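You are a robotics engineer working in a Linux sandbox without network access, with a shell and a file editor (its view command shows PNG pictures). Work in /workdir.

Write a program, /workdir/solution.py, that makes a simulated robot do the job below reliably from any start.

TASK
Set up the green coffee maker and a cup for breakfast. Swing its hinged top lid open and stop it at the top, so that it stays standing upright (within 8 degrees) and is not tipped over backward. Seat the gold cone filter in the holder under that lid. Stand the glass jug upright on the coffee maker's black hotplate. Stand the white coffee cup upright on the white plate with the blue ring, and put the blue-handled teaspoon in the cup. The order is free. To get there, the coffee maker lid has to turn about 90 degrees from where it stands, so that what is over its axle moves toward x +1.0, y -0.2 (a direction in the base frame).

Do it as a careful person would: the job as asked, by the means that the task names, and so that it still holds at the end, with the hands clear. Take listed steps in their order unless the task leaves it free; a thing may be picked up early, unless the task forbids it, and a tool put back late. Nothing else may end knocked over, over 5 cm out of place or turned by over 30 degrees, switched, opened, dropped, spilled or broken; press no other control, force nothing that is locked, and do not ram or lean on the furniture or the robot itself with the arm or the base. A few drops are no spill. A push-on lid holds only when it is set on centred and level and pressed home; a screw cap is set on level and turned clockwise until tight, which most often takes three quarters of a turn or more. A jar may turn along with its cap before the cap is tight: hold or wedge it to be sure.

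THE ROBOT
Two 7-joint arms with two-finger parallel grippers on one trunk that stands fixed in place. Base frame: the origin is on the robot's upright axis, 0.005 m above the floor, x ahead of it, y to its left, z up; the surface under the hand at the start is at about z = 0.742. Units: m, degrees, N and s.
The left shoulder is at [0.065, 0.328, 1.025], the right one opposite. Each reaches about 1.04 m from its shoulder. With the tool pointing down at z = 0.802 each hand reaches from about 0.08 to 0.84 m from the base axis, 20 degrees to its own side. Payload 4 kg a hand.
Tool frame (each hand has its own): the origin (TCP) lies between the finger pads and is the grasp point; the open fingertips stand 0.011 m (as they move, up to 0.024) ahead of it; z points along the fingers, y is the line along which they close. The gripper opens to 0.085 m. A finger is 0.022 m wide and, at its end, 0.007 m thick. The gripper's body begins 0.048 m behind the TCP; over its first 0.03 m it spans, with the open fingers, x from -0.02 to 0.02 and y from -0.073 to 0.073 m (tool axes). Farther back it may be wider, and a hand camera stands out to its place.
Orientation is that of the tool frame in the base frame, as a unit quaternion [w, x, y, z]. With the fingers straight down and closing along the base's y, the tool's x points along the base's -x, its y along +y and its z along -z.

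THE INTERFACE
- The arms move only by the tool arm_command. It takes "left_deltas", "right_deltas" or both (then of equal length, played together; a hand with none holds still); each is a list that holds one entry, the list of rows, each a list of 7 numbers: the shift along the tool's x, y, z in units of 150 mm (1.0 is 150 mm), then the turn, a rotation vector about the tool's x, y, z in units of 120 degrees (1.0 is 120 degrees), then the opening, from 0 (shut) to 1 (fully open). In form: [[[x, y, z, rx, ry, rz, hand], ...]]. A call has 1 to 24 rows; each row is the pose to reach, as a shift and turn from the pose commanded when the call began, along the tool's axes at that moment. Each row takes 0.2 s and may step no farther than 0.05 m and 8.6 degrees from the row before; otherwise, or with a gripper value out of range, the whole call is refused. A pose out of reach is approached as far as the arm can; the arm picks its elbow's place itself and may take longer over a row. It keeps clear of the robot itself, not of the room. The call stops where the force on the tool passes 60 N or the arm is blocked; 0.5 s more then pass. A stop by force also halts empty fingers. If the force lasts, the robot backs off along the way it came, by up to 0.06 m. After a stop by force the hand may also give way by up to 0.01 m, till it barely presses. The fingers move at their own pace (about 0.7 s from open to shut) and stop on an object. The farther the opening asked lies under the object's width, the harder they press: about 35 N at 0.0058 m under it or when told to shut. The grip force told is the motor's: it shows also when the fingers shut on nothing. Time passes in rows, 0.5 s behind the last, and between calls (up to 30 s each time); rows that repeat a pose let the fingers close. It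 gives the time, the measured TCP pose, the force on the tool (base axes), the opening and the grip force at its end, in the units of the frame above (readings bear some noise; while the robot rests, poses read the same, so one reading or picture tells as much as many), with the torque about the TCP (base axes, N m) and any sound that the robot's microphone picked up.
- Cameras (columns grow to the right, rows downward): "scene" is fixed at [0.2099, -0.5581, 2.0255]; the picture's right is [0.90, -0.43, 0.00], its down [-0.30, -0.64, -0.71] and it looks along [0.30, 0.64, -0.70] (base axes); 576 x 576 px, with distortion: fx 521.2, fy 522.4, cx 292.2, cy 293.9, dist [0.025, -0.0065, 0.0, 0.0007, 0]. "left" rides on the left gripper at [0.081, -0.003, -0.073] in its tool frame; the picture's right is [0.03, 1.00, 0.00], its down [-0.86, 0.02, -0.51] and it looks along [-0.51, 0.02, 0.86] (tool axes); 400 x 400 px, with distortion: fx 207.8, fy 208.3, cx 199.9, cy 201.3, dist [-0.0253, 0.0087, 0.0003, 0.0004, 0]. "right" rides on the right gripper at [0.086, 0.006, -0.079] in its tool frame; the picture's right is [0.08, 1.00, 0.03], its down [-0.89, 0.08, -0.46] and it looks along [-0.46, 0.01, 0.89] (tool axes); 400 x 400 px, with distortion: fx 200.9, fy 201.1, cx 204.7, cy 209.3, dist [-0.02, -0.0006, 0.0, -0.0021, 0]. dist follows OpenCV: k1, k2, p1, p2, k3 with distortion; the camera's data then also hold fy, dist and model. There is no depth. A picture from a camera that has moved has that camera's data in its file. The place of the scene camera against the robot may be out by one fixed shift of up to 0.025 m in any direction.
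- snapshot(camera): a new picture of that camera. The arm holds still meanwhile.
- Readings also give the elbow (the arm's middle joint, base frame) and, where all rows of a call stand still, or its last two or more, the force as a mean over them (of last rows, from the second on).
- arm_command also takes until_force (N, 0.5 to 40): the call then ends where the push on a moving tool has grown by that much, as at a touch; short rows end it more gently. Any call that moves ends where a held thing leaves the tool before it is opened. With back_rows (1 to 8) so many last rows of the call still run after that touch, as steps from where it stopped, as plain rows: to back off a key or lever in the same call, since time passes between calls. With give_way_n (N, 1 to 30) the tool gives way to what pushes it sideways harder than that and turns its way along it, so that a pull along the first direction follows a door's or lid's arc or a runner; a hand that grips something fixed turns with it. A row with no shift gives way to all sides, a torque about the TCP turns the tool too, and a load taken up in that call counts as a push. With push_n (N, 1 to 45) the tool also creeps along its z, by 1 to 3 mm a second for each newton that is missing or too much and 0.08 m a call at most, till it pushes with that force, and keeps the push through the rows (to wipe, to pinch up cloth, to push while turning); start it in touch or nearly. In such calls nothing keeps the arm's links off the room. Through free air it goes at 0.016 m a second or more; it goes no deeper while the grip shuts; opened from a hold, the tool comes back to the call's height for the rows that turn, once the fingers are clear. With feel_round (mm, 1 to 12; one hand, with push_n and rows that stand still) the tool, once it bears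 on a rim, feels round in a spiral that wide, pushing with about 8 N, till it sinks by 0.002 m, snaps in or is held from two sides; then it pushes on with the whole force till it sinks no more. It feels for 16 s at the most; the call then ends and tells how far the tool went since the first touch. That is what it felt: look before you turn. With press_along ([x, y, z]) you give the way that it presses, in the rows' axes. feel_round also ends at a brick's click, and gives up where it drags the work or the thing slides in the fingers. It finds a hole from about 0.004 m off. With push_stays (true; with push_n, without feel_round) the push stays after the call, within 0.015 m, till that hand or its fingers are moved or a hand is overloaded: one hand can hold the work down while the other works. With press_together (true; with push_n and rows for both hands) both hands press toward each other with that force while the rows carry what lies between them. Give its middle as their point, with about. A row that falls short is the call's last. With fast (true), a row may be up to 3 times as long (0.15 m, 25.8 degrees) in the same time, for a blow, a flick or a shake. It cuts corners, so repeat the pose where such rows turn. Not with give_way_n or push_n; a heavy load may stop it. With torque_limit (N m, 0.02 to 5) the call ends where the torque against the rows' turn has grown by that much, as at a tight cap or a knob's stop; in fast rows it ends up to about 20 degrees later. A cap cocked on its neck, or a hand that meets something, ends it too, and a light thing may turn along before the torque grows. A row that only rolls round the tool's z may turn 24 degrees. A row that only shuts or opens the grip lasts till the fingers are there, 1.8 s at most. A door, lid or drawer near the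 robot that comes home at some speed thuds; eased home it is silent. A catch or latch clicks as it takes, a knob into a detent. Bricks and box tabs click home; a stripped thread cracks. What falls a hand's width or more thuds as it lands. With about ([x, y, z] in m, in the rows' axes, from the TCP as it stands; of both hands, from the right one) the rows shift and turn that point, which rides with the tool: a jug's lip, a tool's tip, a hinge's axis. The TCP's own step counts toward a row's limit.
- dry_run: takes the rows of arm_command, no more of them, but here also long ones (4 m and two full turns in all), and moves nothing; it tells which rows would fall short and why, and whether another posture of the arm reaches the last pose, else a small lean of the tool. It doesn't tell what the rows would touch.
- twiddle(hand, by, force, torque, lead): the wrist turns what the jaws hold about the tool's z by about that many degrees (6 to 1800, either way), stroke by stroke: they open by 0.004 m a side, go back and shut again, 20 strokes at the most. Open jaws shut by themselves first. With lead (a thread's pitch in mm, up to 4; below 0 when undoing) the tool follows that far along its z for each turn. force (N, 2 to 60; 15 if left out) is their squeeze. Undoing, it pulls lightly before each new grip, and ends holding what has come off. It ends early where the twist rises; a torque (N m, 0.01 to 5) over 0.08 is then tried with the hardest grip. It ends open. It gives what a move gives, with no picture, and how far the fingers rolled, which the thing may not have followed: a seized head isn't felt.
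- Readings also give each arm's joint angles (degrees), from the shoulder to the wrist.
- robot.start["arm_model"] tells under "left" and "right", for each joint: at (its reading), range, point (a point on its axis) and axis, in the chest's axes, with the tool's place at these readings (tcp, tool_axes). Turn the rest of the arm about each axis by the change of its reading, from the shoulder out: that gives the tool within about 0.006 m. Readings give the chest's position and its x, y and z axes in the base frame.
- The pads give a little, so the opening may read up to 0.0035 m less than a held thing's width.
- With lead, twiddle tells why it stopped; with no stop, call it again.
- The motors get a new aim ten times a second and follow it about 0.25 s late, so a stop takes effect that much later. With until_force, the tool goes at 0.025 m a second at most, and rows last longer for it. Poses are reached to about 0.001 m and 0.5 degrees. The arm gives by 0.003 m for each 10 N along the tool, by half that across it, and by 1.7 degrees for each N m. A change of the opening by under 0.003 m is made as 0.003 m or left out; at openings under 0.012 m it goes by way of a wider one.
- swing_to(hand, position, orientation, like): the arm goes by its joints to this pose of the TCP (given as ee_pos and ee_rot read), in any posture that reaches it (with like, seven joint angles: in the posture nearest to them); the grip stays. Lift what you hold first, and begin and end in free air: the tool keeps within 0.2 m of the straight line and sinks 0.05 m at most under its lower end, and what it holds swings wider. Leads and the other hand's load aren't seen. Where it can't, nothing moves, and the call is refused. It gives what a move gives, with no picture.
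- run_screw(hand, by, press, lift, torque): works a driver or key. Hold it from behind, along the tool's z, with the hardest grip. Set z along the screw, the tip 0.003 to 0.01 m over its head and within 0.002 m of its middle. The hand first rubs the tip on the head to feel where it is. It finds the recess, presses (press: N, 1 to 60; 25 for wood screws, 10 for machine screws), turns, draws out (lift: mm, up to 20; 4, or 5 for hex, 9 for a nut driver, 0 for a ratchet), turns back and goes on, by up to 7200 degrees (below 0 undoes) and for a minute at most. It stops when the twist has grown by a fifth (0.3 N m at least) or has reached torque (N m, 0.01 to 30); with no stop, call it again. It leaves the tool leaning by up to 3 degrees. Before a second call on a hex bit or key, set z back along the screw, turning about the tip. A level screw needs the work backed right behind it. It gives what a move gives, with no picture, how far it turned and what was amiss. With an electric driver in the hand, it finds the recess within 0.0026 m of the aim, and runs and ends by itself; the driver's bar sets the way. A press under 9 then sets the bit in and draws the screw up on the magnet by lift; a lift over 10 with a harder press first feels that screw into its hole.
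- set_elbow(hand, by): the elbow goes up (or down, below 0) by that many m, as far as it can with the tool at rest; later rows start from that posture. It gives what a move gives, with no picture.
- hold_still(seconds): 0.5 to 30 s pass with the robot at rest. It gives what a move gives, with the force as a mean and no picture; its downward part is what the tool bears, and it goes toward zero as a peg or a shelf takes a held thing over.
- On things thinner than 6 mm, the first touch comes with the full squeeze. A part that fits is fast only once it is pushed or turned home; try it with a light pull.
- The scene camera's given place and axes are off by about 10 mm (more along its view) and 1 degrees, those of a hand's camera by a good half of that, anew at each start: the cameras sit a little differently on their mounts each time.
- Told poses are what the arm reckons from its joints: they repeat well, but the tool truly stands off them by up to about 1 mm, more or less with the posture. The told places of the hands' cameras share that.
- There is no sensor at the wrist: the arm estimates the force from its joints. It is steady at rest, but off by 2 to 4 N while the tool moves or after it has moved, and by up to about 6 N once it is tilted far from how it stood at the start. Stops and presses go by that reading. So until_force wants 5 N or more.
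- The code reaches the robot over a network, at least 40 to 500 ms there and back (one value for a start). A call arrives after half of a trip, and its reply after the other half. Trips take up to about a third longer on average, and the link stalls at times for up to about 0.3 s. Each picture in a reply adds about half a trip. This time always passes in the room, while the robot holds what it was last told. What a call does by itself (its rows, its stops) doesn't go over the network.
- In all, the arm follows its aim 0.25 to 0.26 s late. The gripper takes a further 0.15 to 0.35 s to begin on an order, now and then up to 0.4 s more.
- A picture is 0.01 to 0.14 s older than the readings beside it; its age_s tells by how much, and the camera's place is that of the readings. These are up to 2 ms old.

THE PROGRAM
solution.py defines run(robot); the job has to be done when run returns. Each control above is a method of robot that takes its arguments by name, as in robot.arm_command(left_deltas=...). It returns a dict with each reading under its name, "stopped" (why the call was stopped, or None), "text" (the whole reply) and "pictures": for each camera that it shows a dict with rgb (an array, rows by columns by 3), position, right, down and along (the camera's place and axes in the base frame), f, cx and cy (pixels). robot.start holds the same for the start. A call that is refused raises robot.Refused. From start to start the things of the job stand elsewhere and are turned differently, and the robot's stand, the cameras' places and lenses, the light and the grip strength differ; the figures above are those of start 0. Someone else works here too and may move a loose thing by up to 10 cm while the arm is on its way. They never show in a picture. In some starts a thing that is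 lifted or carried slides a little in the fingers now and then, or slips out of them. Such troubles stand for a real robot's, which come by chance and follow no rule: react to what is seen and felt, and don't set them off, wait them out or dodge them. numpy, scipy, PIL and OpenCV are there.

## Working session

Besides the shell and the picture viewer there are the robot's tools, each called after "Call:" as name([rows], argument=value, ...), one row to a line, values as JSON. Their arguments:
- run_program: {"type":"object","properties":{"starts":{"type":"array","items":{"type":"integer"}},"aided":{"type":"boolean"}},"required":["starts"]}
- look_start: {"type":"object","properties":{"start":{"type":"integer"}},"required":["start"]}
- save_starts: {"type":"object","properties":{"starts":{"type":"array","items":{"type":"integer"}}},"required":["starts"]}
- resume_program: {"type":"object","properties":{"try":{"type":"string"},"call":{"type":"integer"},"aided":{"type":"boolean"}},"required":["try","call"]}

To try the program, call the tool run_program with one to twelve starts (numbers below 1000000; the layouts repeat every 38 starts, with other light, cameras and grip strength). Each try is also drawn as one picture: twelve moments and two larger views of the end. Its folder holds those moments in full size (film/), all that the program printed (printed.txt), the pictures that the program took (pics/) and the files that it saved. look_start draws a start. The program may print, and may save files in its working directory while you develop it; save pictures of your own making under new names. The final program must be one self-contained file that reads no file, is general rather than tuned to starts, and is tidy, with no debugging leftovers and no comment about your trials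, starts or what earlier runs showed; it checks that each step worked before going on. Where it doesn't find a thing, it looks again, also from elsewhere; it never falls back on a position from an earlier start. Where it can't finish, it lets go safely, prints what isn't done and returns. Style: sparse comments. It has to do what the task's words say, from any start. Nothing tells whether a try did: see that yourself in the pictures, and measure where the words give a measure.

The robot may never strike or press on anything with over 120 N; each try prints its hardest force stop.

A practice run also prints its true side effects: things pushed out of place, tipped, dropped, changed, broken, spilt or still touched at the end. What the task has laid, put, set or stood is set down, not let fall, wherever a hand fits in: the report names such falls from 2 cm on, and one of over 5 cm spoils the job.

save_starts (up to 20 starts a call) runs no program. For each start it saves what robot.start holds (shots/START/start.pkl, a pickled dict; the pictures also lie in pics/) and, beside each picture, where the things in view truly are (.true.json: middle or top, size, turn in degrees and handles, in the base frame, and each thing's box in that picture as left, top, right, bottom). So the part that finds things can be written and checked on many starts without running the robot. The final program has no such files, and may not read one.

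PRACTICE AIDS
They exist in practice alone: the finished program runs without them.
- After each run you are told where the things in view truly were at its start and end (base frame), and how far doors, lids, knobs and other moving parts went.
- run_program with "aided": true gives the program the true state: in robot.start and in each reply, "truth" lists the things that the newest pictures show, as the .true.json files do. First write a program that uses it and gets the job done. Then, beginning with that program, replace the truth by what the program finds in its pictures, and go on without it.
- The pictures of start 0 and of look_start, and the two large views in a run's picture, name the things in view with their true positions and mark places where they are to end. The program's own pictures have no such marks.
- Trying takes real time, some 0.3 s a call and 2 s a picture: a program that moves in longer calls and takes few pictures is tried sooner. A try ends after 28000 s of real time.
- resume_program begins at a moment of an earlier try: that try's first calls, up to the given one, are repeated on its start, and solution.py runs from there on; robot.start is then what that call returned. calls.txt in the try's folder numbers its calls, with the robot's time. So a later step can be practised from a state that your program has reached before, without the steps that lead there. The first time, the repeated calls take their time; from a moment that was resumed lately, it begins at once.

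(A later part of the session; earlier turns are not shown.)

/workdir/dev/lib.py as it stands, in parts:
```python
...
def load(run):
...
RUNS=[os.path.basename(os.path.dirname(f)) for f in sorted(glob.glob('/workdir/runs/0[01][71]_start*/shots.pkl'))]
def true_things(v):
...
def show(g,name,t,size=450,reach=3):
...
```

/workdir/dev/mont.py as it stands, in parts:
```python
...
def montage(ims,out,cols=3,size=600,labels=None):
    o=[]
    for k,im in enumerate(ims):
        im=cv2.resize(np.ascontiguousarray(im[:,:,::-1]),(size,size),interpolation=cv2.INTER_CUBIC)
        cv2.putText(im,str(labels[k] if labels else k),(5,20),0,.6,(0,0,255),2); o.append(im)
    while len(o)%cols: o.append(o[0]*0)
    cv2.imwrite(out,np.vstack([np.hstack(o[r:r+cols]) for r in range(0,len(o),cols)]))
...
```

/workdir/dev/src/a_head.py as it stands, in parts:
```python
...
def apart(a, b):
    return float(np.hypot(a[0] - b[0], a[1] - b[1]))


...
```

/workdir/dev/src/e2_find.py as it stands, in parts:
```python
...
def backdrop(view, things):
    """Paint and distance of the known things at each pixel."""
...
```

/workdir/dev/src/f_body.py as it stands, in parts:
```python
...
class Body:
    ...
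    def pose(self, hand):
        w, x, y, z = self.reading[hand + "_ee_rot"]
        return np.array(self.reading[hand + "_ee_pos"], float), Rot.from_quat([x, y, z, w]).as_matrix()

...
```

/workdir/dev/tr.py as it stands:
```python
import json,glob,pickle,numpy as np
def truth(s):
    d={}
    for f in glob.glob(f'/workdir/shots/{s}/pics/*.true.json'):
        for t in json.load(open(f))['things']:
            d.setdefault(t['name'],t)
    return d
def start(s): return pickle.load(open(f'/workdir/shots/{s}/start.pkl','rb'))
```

```bash
cd /workdir/dev && cat sim.py t8.py mont.py; ls /workdir/runs /workdir/runs/011_start0 2>/dev/null | head -80; ls /workdir/shots | head -50; cat /workdir/shots/0/pics/000_scene.true.json | head -c 3500
```

```text
# offline planner check on the true layouts
from lib import *
from tr import *
import time,sys
def things_from_truth(t,old=None):
    o={}
    h=t.get('coffee maker hotplate')
    if h:
        l=t.get('coffee maker lid')
        yaw=bearing(np.array(l['pivot'])-h['top']) if l else h['yaw']+90
        o['maker']=standing(np.array(h['top'])-UP*.03,yaw,lid=l['now'] if l else 0)
    for n,k in (('jug','coffee jug'),('filter','coffee filter'),('cup','coffee cup'),('plate','side plate'),('spoon','teaspoon'),('roll','kitchen roll')):
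        x=t.get(k)
        if not x: continue
        p=at(x['centre'],x['foot_top_z'][0]); s=x['size']
        if n in('jug','cup'): p=p-heading(x['yaw'])*(s[0]-s[1])/2
        o[n]=standing(p,x['yaw'],radius=s[1]/2,height=s[2],length=s[0],tilt=x['tilt'])
    x=t.get('washing-up liquid cap')
    if x: o['bottle']=standing(at(x['centre'],x['foot_top_z'][1]-.192),radius=.037,height=.192)
    return o
class R0:
    def __init__(s,i): s.start=start(i)
REST={'left':(np.array([.30,.36,1.25]),tool_frame(-35,55)),'right':(np.array([.33,-.36,1.25]),tool_frame(40,55))}
def desc(o,T):
    if o is None: return 'NONE %.1fs'%(time.time()-T)
    z=o.poses[1][1][:,2]; e=o.poses[-1][1][:,2]
    return '%s c%.1f r%2d %d/%d>%d/%d %.1fs'%(o.hand[0],o.cost,o.room*1000,bearing(z),np.degrees(np.arccos(-z[2])),bearing(e),np.degrees(np.arccos(-e[2])),time.time()-T)
if __name__=='__main__':
  for i in eval(sys.argv[1]):
    b=Body(R0(i)); th=things_from_truth(truth(i)); P=Planner(b,th); P.level=th['maker'].pose[0][2]
    th['roll']=standing(in_maker(th['maker'],.205,-.17,0),radius=.052,height=.215)
    for h in HANDS: b.reading[h+'_joint angles']=np.degrees(b.arms[h].postures(REST[h],Arm.SEEDS[1])[0])
    out=[]
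    T=time.time(); o=P.carry('jug',HANDS,jug_grips(),jug_routes(th),[('maker','base'),('maker','column')])
    if o is None:
        j=th['jug']; o=P.carry('jug',HANDS,turning_grips('jug'),turning_routes(j,[(abs(y-115)/40,j.pose[0],y) for y in (115,100,130)])); out.append('turn '+desc(o,T))
        if o: j.pose=o.route[-1]
        T=time.time(); o=P.carry('jug',HANDS,jug_grips(),jug_routes(th),[('maker','base'),('maker','column')])
    out.append('J '+desc(o,T))
    if o: th['jug'].pose=o.route[-1]
    th['maker'].lid=90
    for n,g,r,t in (('filter',lambda:filter_grips(),filter_routes,[('maker','holder'),('maker','rim'),('maker','column')]),('cup',lambda:cup_grips(th['cup']),cup_routes,['plate']),('spoon',lambda:spoon_grips(th['spoon']),spoon_routes,['cup','plate'])):
        T=time.time(); o=P.carry(n,HANDS,g(),r(th),t); out.append(n[0].upper()+' '+desc(o,T))
        if o: th[n].pose=o.route[-1]
    print(i,' | '.join(out),flush=True)
from lib import *
import sys
R={}
rng=np.random.default_rng(0)
for r in RUNS:
    V,z=load(r)
    for v in V[3:]:
        w=v.tag.split()
        if len(w)!=2 and v.tag!='end': continue
        for n in ([w[1]]+{'cup':['plate'],'spoon':['cup']}.get(w[1],[])*(w[0]=='over') if len(w)==2 else ['jug','filter','cup','spoon','lid']):
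            th=true_things(v)
            if n not in th: continue
            t=th.pop(n); g=[backdrop(v,th)]
            fr=HINGED if n=='lid' else LEVEL if w[0] in('hover','left','end') or n!=w[1] else FREE if n=='cup' else PITCHING
            f=fit(n,t,g,fr)
            if f.seen<25: continue
            d=Thing(pose=compose(t.pose,(np.zeros(3),turn([0,1,0],rng.choice([-8,8])))) if n=='lid' else shifted(t.pose,heading(rng.uniform(0,360))*rng.uniform(.02,.06)),size=t.size); f2=fit(n,d,g,fr)
            near=v.depth(t.pose[0])<.3
            R.setdefault((n,v.tag,'scene' if v.cam=='scene' else 'near' if near else 'far'),[]).append((f.support,f2.support*differs(f2.pose,f.pose,.005,3 if n=='lid' else 999),np.linalg.norm(f.pose[0]-t.pose[0])*1000,np.degrees(np.linalg.norm(rotvec(f.pose[1].T@t.pose[1]))),f.seen))
for k,x in sorted(R.items()):
    x=np.array(x); print(*k,len(x),'sup %.2f %.2f'%(x[:,0].min(),np.median(x[:,0])),'wrong %.2f %.2f'%(np.median(x[:,1]),x[:,1].max()),'mm %.1f %.1f'%(np.median(x[:,2]),x[:,2].max()),'deg %.1f %.1f'%(np.median(x[:,3]),x[:,3].max()),'n',int(np.median(x[:,4])))
import sys,pickle,cv2,numpy as np
def montage(ims,out,cols=3,size=600,labels=None):
    o=[]
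    for k,im in enumerate(ims):
        im=cv2.resize(np.ascontiguousarray(im[:,:,::-1]),(size,size),interpolation=cv2.INTER_CUBIC)
        cv2.putText(im,str(labels[k] if labels else k),(5,20),0,.6,(0,0,255),2); o.append(im)
    while len(o)%cols: o.append(o[0]*0)
    cv2.imwrite(out,np.vstack([np.hstack(o[r:r+cols]) for r in range(0,len(o),cols)]))
if __name__=='__main__':
    S=pickle.load(open(sys.argv[1]+'/shots.pkl','rb'))
    idx=eval(sys.argv[2]) if len(sys.argv)>2 and sys.argv[2]!='all' else range(len(S))
    montage([S[i]['rgb'] for i in idx],'/workdir/dev/a.png',int(sys.argv[3]) if len(sys.argv)>3 else 3,int(sys.argv[4]) if len(sys.argv)>4 else 600,[f"{i} {S[i]['cam']} {S[i]['tag']}" for i in idx])
/workdir/runs:
003_start0
004_start0
005_start3
006_start0
007_start1
007_start21
007_start30
007_start4
007_start6
007_start9
008_start21
009_start30
010_start30
011_start11
011_start14
011_start18
011_start2
011_start25
011_start28
011_start32
011_start5
011_start7
011_start8
0
1
10
11
12
13
14
15
16
17
18
19
2
20
21
22
23
24
25
26
27
28
29
3
30
31
32
33
34
35
36
37
4
5
6
7
8
9
{"time_s": 0.0, "things": [{"name": "coffee maker lid", "centre": [0.665, 0.072, 1.208], "handles": [[0.527, 0.094, 1.207]], "moves": "turns", "axis": [0.16, 0.99, 0.0], "pivot": [0.795, 0.051, 1.207], "now": -0.0, "shut_open": [0.0, 100.0], "box": [295, 285, 431, 357]}, {"name": "coffee filter", "centre": [0.38, -0.137, 0.949], "size": [0.126, 0.12, 0.108], "yaw": 175.0, "tilt": 0, "foot_top_z": [0.895, 1.003], "handles": [[0.38, -0.137, 0.999]], "box": [252, 479, 303, 540]}, {"name": "coffee jug", "centre": [0.42, 0.251, 0.965], "size": [0.173, 0.124, 0.139], "yaw": 145.0, "tilt": 0, "foot_top_z": [0.895, 1.035], "handles": [[0.361, 0.292, 0.975]], "box": [203, 338, 270, 404]}, {"name": "coffee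 maker hotplate", "top": [0.617, 0.08, 0.925], "size": [0.12, 0.12], "yaw": -99.0}, {"name": "coffee cup", "centre": [0.679, -0.098, 0.921], "size": [0.09, 0.061, 0.052], "yaw": 38.0, "tilt": 0, "foot_top_z": [0.895, 0.947], "box": [378, 435, 408, 470]}, {"name": "side plate", "centre": [0.418, 0.052, 0.905], "size": [0.169, 0.169, 0.02], "yaw": -79.0, "tilt": 0, "foot_top_z": [0.895, 0.915], "box": [231, 413, 301, 478]}, {"name": "teaspoon", "centre": [0.597, -0.169, 0.899], "size": [0.127, 0.026, 0.008], "yaw": 9.0, "tilt": 0, "foot_top_z": [0.895, 0.903], "box": [385, 480, 402, 496]}, {"name": "coffee cup1", "top": [0.668, -0.106, 0.899], "size": [0.026, 0.026], "yaw": 38.0}, {"name": "hob plus key", "centre": [0.394, 0.421, 0.867], "handles": [[0.394, 0.421, 0.869]], "moves": "slides", "axis": [0.0, 0.0, -1.0], "now": -0.0, "shut_open": [0.0, 0.002]}, {"name": "hob minus key", "centre": [0.399, 0.471, 0.867], "handles": [[0.399, 0.471, 0.869]], "moves": "slides", "axis": [0.0, 0.0, -1.0], "now": -0.0, "shut_open": [0.0, 0.002], "box": [203, 335, 210, 339]}, {"name": "small front ring key", "centre": [0.407, 0.56, 0.867], "handles": [[0.407, 0.56, 0.869]], "moves": "slides", "axis": [0.0, 0.0, -1.0], "now": -0.0, "shut_open": [0.0, 0.002]}, {"name": "large back ring key", "centre": [0.413, 0.622, 0.867], "handles": [[0.413, 0.622, 0.869]], "moves": "slides", "axis": [0.0, 0.0, -1.0], "now": -0.0, "shut_open": [0.0, 0.002]}, {"name": "oven temperature dial", "centre": [0.331, 0.463, 0.763], "handles": [[0.323, 0.464, 0.763]], "moves": "turns", "axis": [1.0, -0.09, 0.0], "pivot": [0.341, 0.462, 0.763], "now": 0.0, "shut_open": [0.0, 300.0], "box": [184, 363, 194, 374]}, {"name": "tap spout", "centre": [0.679, -0.537, 0.988], "handles": [[0.686, -0.55, 0.985]], "moves":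 "turns", "axis": [0.0, 0.0, 1.0], "pivot": [0.745, -0.666, 0.898], "now": 0.0, "shut_open": [-20.0, 75.0]}, {"name": "coffee maker switch", "centre": [0.53, 0.041, 0.911], "handles": [[0.525, 0.042, 0.918]], "moves": "turns", "axis": [0.16, 0.99, 0.0], "pivot": [0.531, 0.041, 0.911], "now": -10.0, "shut_open": [-10.0, 10.0], "box": [308, 425, 312, 436]}, {"name": "coffee maker", "centre": [0.665, 0.072, 1.048], "size": [0.16, 0.264, 0.305], "yaw": -99.0, "tilt": 0, "foot_top_z": [0.895, 1.2], "box": [299, 339, 421, 440]}]}
```

View /workdir/start0/pics/000_scene.png

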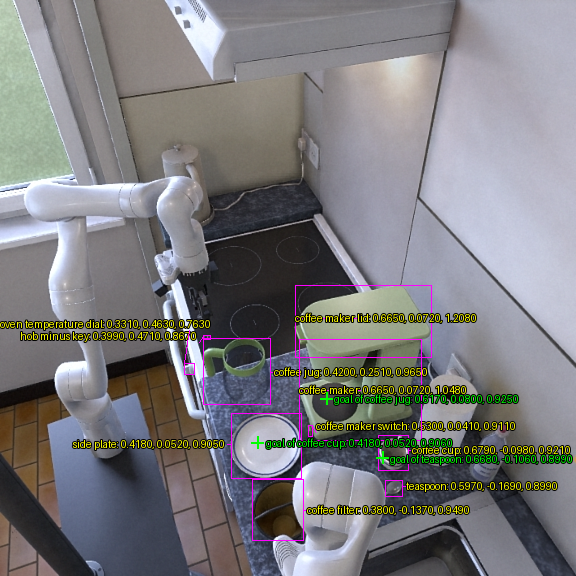

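```bash
cd /workdir/dev && python mont.py /workdir/runs/011_start5 all 7 290 && cat /workdir/runs/011_start5/log.txt | cut -c1-170; ls /workdir/runs/011_start5
```

```text
  6.0 rest left p[0.3001 0.3602 1.25  ] F[0.4, -0.6, -3.4] w0.0853 g0.0 None []
  11.9 rest right p[ 0.3304 -0.3605  1.2502] F[1.3, 2.0, -0.8] w0.0853 g0.1 None []
no plan jug
jug left 0.8 0.017 [135. -37.  92.  81.  37.  96. 129.]
  57.8 hover left p[0.4834 0.2944 1.0959] F[-0.2, -0.5, -0.5] w0.0505 g0.0 [ 0. -1. -2. -0.  2.  1. -1.] []
  60.4 reach left p[0.4831 0.2943 1.03  ] F[-0.2, 0.3, 0.9] w0.0505 g0.1 None []
  62.5 shut left p[0.4832 0.2944 1.0299] F[-0.2, 1.0, 0.8] w0.022 g41.2 None []
  63.6 lift left p[0.4835 0.295  1.0428] F[0.1, -0.1, -3.9] w0.022 g40.5 None []
      {'centre': [0.434, 0.285, 0.975], 'yaw': 12.0, 'tilt': 0, 'foot_top_z': [0.904, 1.045]}
  67.7 over left p[0.3779 0.3462 1.0425] F[1.2, 0.3, -3.1] w0.022 g40.9 None []
      {'centre': [0.4, 0.3, 0.974], 'yaw': 115.0, 'tilt': 0, 'foot_top_z': [0.904, 1.044]}
  70.6 down left p[0.3784 0.3477 1.0303] F[0.2, -0.7, -2.5] w0.022 g41.0 stopped in row 5 (left hand): the force on the tool changed by as much as was asked; the commande
      {'centre': [0.401, 0.302, 0.962], 'yaw': 115.0, 'tilt': 0, 'foot_top_z': [0.892, 1.032]}
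  73.1 open left p[0.3783 0.3477 1.0303] F[0.0, -0.9, 0.2] w0.0505 g0.0 None []
  74.8 back left p[0.3793 0.3477 1.0953] F[-0.2, -0.8, -1.5] w0.0505 g0.0 None []
      {'centre': [0.401, 0.302, 0.962], 'yaw': 115.0, 'tilt': 0, 'foot_top_z': [0.892, 1.031]}
jug left 0.5 0.017 [ 73. -89.  65. 117.  24.  67.  53.]
  84.2 hover left p[0.3498 0.4106 1.0457] F[1.1, 0.8, 0.1] w0.0499 g0.0 [-3.  5.  6.  0. -6. -3.  8.] []
  86.8 reach left p[0.3759 0.3565 1.0204] F[1.3, 2.1, -1.7] w0.0499 g0.0 None []
  89.1 shut left p[0.3757 0.3563 1.0203] F[0.8, 1.6, -2.0] w0.022 g40.7 None []
  91.0 lift left p[0.3766 0.3557 1.0622] F[2.6, -0.3, -6.2] w0.022 g40.8 None []
      {'centre': [0.402, 0.302, 1.003], 'yaw': 115.0, 'tilt': 1, 'foot_top_z': [0.933, 1.074]}
  93.4 over left p[0.4603 0.2998 1.0624] F[0.2, 0.8, -5.6] w0.022 g41.0 None []
      {'centre': [0.502, 0.261, 1.0], 'yaw': 136.0, 'tilt': 4, 'foot_top_z': [0.924, 1.076]}
  101.4 near left p[0.5909 0.2386 1.0622] F[0.0, 0.7, -5.6] w0.022 g41.0 None []
  103.2 down left p[0.5919 0.2394 1.0578] F[0.5, 0.8, -4.5] w0.022 g40.6 stopped in row 5 (left hand): the force on the tool changed by as much as was asked; the commande
      {'centre': [0.634, 0.2, 0.996], 'yaw': 135.0, 'tilt': 3, 'foot_top_z': [0.921, 1.071]}
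  105.6 open left p[0.5919 0.2393 1.0579] F[1.6, 0.8, -1.4] w0.0505 g0.1 None []
  107.3 back left p[0.5482 0.2811 1.0824] F[2.7, 0.2, -3.0] w0.0505 g0.0 None []
      {'centre': [0.635, 0.2, 0.992], 'yaw': 135.0, 'tilt': 0, 'foot_top_z': [0.922, 1.061]}
lid right 25 (90, 100) [ 31.  33. -51. 113. -47. -79.  49.]
  128.7 under right p[0.5399 0.1749 1.1815] F[2.1, 0.4, 0.6] w0.0 g33.2 None []
  130.4 arc right p[0.5428 0.1745 1.236 ] F[2.3, 2.6, -0.5] w0.0 g32.6 None []
10 10.1
  137.4 arc right p[0.7367 0.1761 1.4491] F[2.5, 0.8, 0.4] w0.0 g33.2 None []
75 75.0
  139.7 arc right p[0.8068 0.1777 1.4576] F[2.4, 1.3, 2.2] w0.0 g33.6 None []
90 90.9
90.9
filter left 0.3 0.019 [139. -23.  95. 128.  14.   2.  15.]
  160.8 hover left p[ 0.4197 -0.0175  1.0413] F[2.0, 1.5, -2.0] w0.0403 g0.0 [-0. -0.  0.  0. -4. -0.  4.] []
  163.2 reach left p[ 0.4441 -0.0634  1.0007] F[2.7, 0.2, -2.0] w0.0403 g0.1 None []
  165.6 shut left p[ 0.4436 -0.0633  1.0006] F[2.5, 0.6, -2.3] w0.0059 g39.0 None []
  167.2 lift left p[ 0.4437 -0.0627  1.0326] F[2.3, 0.6, -3.6] w0.0059 g38.9 None []
      {'centre': [0.448, -0.068, 0.978], 'yaw': -62.0, 'tilt': 1, 'foot_top_z': [0.923, 1.033]}
  174.4 over left p[0.6459 0.1836 1.3251] F[-0.1, 0.3, -3.6] w0.0059 g39.3 None []
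      {'centre': [0.652, 0.183, 1.27], 'yaw': -30.0, 'tilt': 1, 'foot_top_z': [1.215, 1.325]}
  178.9 near left p[0.6455 0.1842 1.2544] F[0.9, -0.2, -1.7] w0.0059 g38.4 None []
  184.4 down left p[0.6466 0.1841 1.1921] F[0.4, 0.4, -1.4] w0.0059 g38.9 stopped in row 24 (left hand): the force on the tool changed by as much as was asked; the comman
      {'centre': [0.652, 0.182, 1.138], 'yaw': -30.0, 'tilt': 1, 'foot_top_z': [1.084, 1.193]}
  187.0 open left p[0.6465 0.1839 1.1921] F[0.4, 0.1, -1.9] w0.04 g0.1 None []
  188.7 back left p[0.6019 0.2094 1.2326] F[1.6, -1.3, -2.4] w0.04 g0.0 None []
      {'centre': [0.652, 0.182, 1.138], 'yaw': -30.0, 'tilt': 0, 'foot_top_z': [1.084, 1.192]}
cup right 0.0 0.015 [ 28.  47. -25.  54.  40.  69. -61.]
  206.3 hover right p[0.6667 0.0276 0.992 ] F[-0.2, 0.6, 0.4] w0.0849 g0.0 [-0. -0. -0.  0.  0. -0.  0.] []
  208.8 reach right p[0.6943 0.0238 0.9338] F[-0.4, 0.8, 0.5] w0.0849 g0.0 None []
  210.9 shut right p[0.6938 0.0242 0.9343] F[-0.3, 0.7, 0.3] w0.0595 g40.8 None []
  212.5 lift right p[0.6945 0.0237 0.9676] F[1.1, 0.9, -0.4] w0.0595 g40.3 None []
      {'centre': [0.712, 0.022, 0.951], 'yaw': -7.0, 'tilt': 0, 'foot_top_z': [0.925, 0.976]}
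  216.5 over right p[0.4475 0.0928 0.9665] F[0.8, 0.3, 0.3] w0.0601 g41.2 None []
      {'centre': [0.468, 0.09, 0.937], 'yaw': -7.0, 'tilt': 9, 'foot_top_z': [0.904, 0.97]}
  219.5 down right p[0.4472 0.0925 0.9515] F[0.2, 0.4, 1.5] w0.0601 g41.1 stopped in row 8 (right hand): the force on the tool changed by as much as was asked; the comman
      {'centre': [0.468, 0.09, 0.922], 'yaw': -7.0, 'tilt': 9, 'foot_top_z': [0.89, 0.955]}
  221.7 open right p[0.4472 0.0925 0.9516] F[-0.6, 0.5, 0.5] w0.0853 g0.1 None ['thud, thud']
  223.5 back right p[0.4198 0.0957 1.0111] F[-0.7, 0.4, -1.1] w0.0853 g0.0 None []
      {'centre': [0.472, 0.089, 0.918], 'yaw': -8.0, 'tilt': 0, 'foot_top_z': [0.892, 0.944]}
spoon right 0.4 0.033 [ 13.  49.  -1.  47. -19.  87.  99.]
  241.0 hover right p[ 0.6332 -0.0836  0.9795] F[-0.5, 1.1, 0.7] w0.0316 g0.2 [-0.  0. -0. -0. -0.  0.  0.] []
  243.7 reach right p[ 0.6249 -0.0628  0.9192] F[-0.1, 0.4, 0.5] w0.0316 g0.0 None []
  245.9 shut right p[ 0.625  -0.063   0.9195] F[-0.1, 0.5, 0.6] w0.0105 g40.8 None []
  247.2 lift right p[ 0.6247 -0.0636  0.9496] F[-0.5, 0.9, 0.0] w0.0105 g40.7 None []
      {'centre': [0.612, -0.029, 0.925], 'yaw': 111.0, 'tilt': 0, 'foot_top_z': [0.922, 0.929]}
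  251.1 over right p[0.4757 0.0808 1.057 ] F[0.4, 0.0, 1.0] w0.0105 g40.8 None []
      {'centre': [0.482, 0.078, 1.013], 'yaw': 151.0, 'tilt': 67, 'foot_top_z': [0.953, 1.073]}
  254.3 near right p[0.4705 0.0838 1.0122] F[2.0, 0.3, 0.5] w0.0105 g40.5 None []
  256.7 down right p[0.4827 0.0761 0.9932] F[0.1, 0.8, 0.7] w0.0105 g41.1 None []
      {'centre': [0.483, 0.077, 0.949], 'yaw': 149.0, 'tilt': 57, 'foot_top_z': [0.894, 1.004]}
  259.2 open right p[0.4827 0.0764 0.9933] F[0.2, 0.8, 0.7] w0.0319 g0.0 None []
  260.9 back right p[0.4502 0.0957 1.0469] F[0.6, 0.1, -0.3] w0.0319 g0.0 None []
      {'centre': [0.483, 0.077, 0.945], 'yaw': 155.0, 'tilt': 48, 'foot_top_z': [0.896, 0.995]}
cal.pkl
cal2.pkl
calls.txt
film
film.png
log.txt
pics
printed.txt
shots.pkl
solution.py
```

View /workdir/dev/a.png

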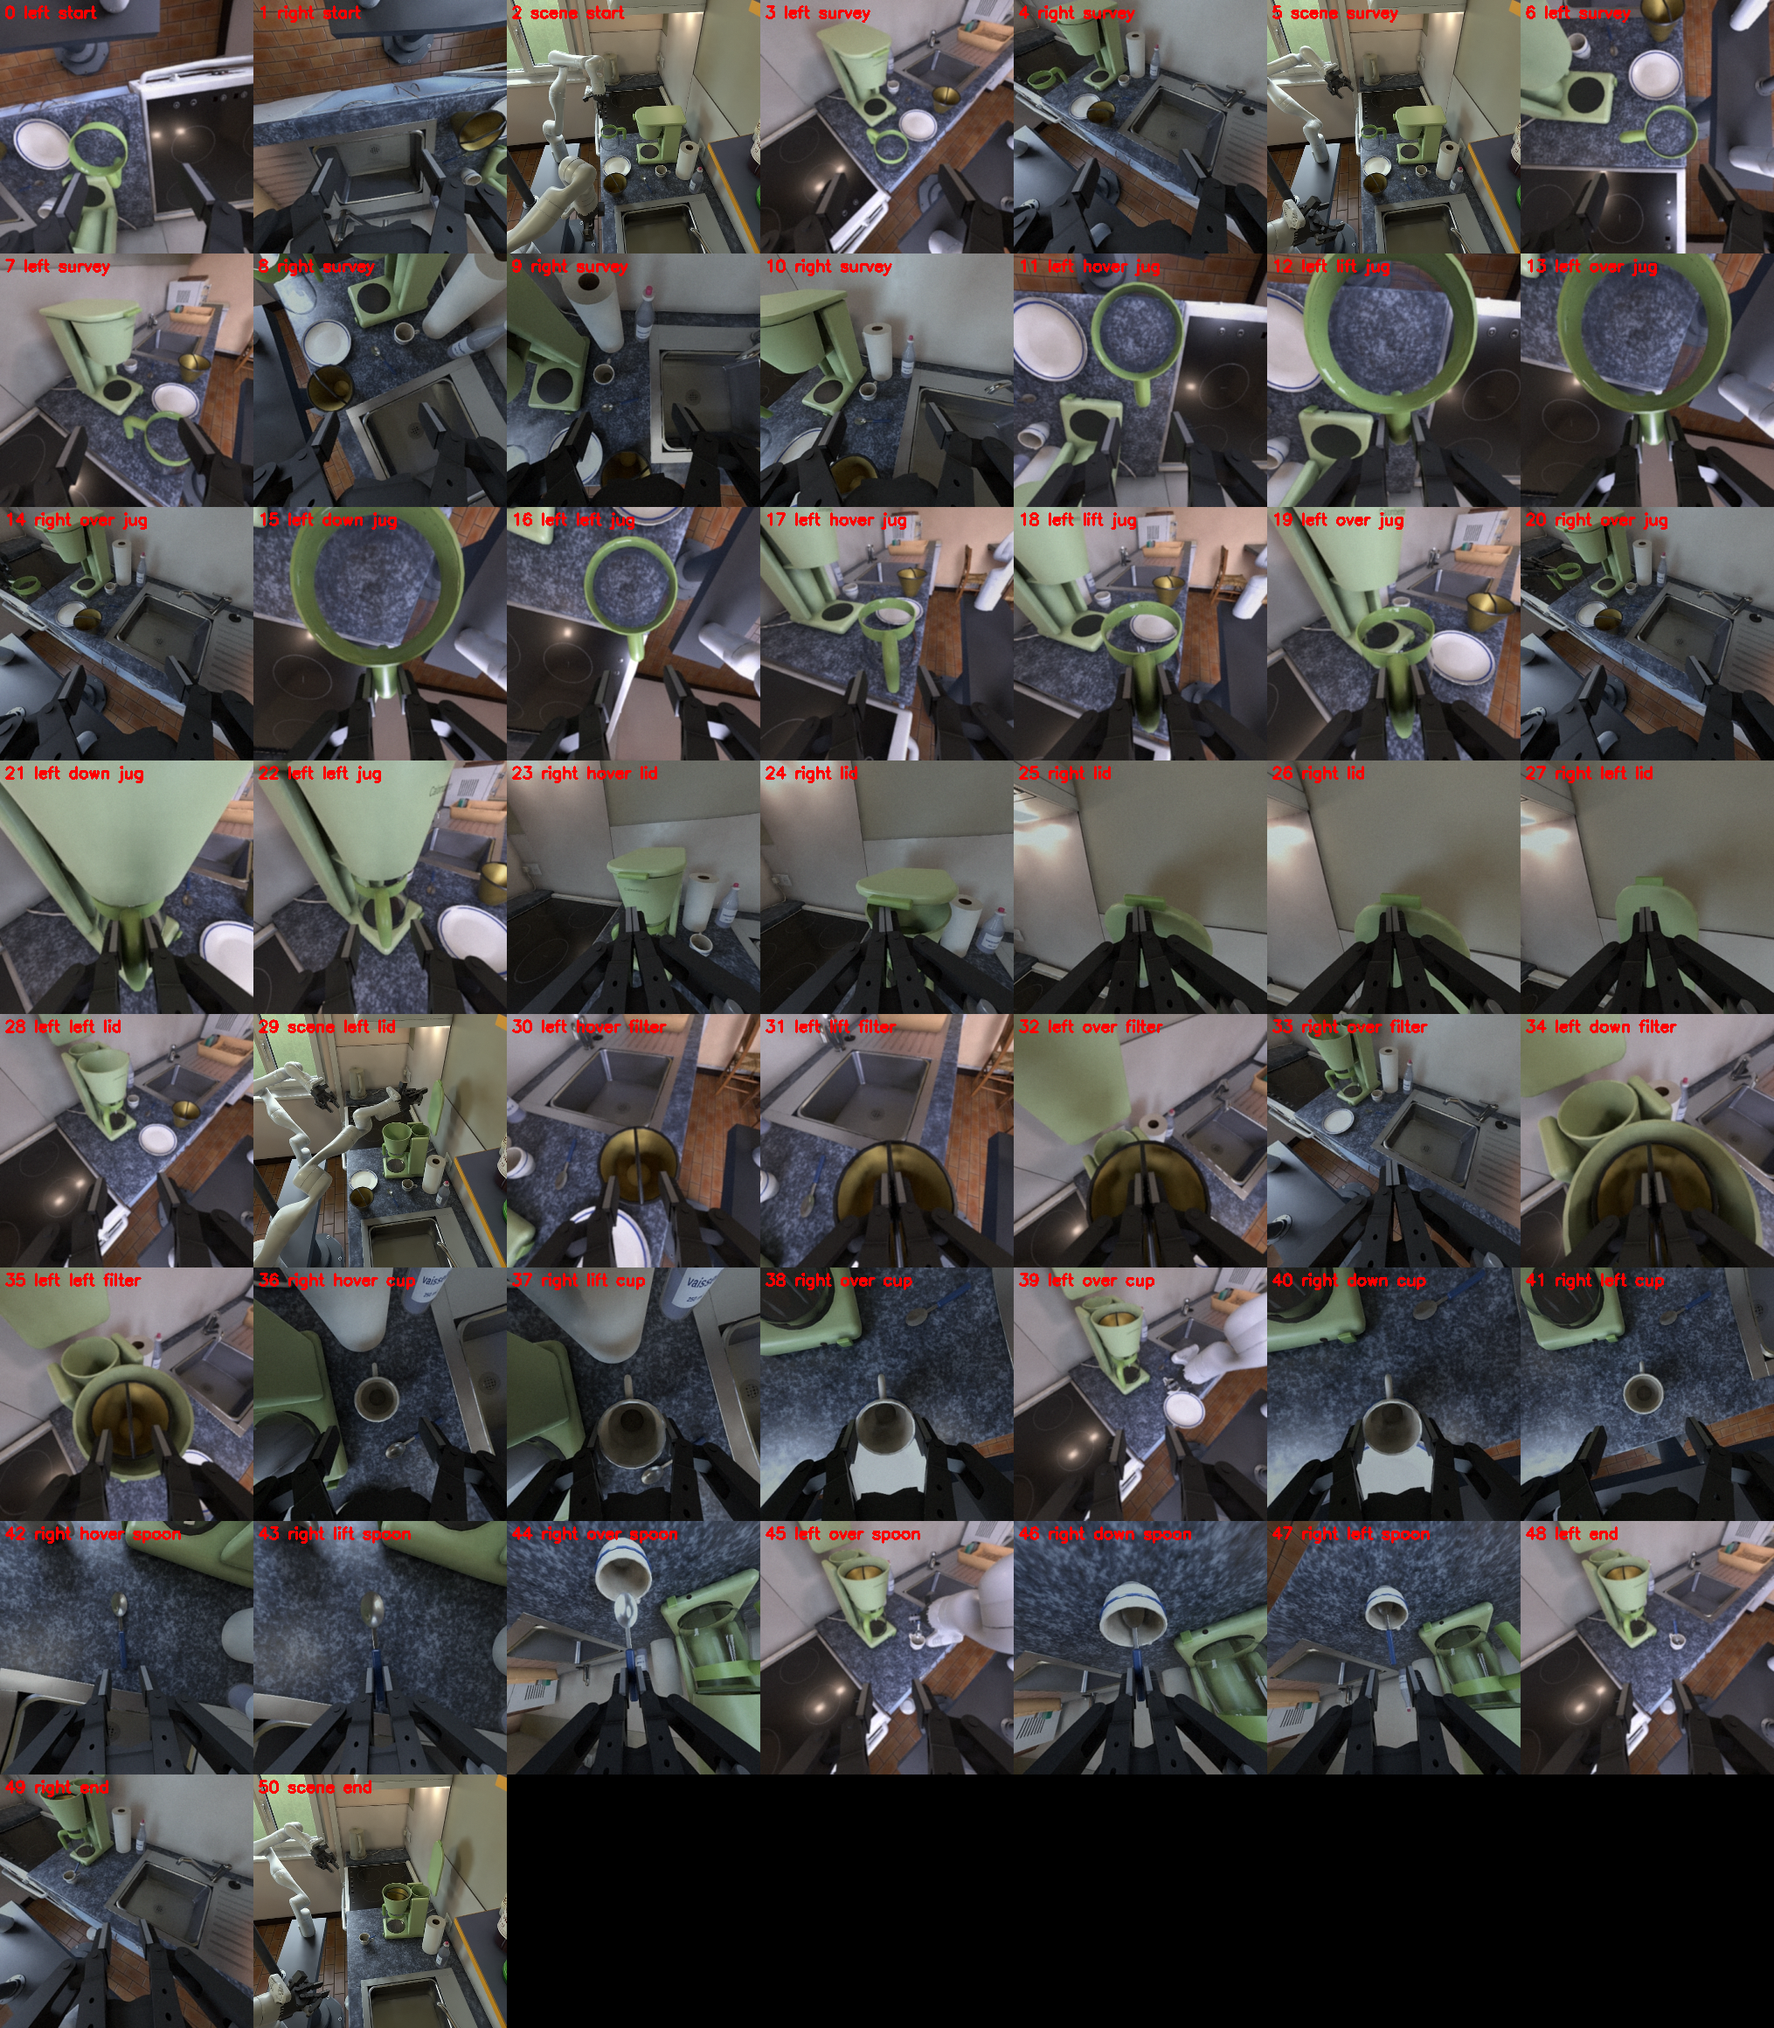

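```bash
cd /workdir/dev && cat > t9.py <<'E'
from lib import *
import sys
ims=[];L=[]
for r in RUNS[:int(sys.argv[1])][-4:]:
    V,z=load(r)
    for v in V:
        if v.tag in('left cup','over spoon','end') and not(v.tag=='over spoon' and v.cam=='left'):
            th=true_things(v)
            if 'cup' not in th: continue
            t=th.pop('cup'); g=backdrop(v,th); f=fit('cup',t,[g],LEVEL)
            ims.append(show(g,'cup',f,380)); L.append('%s %s %.2f %d %.1f'%(r[9:],v.cam,f.support,f.seen,1000*apart(f.pose[0],t.pose[0])))
montage(ims,'a.png',5,380,L)
E
python t9.py 4
```

```text
(no output)
```

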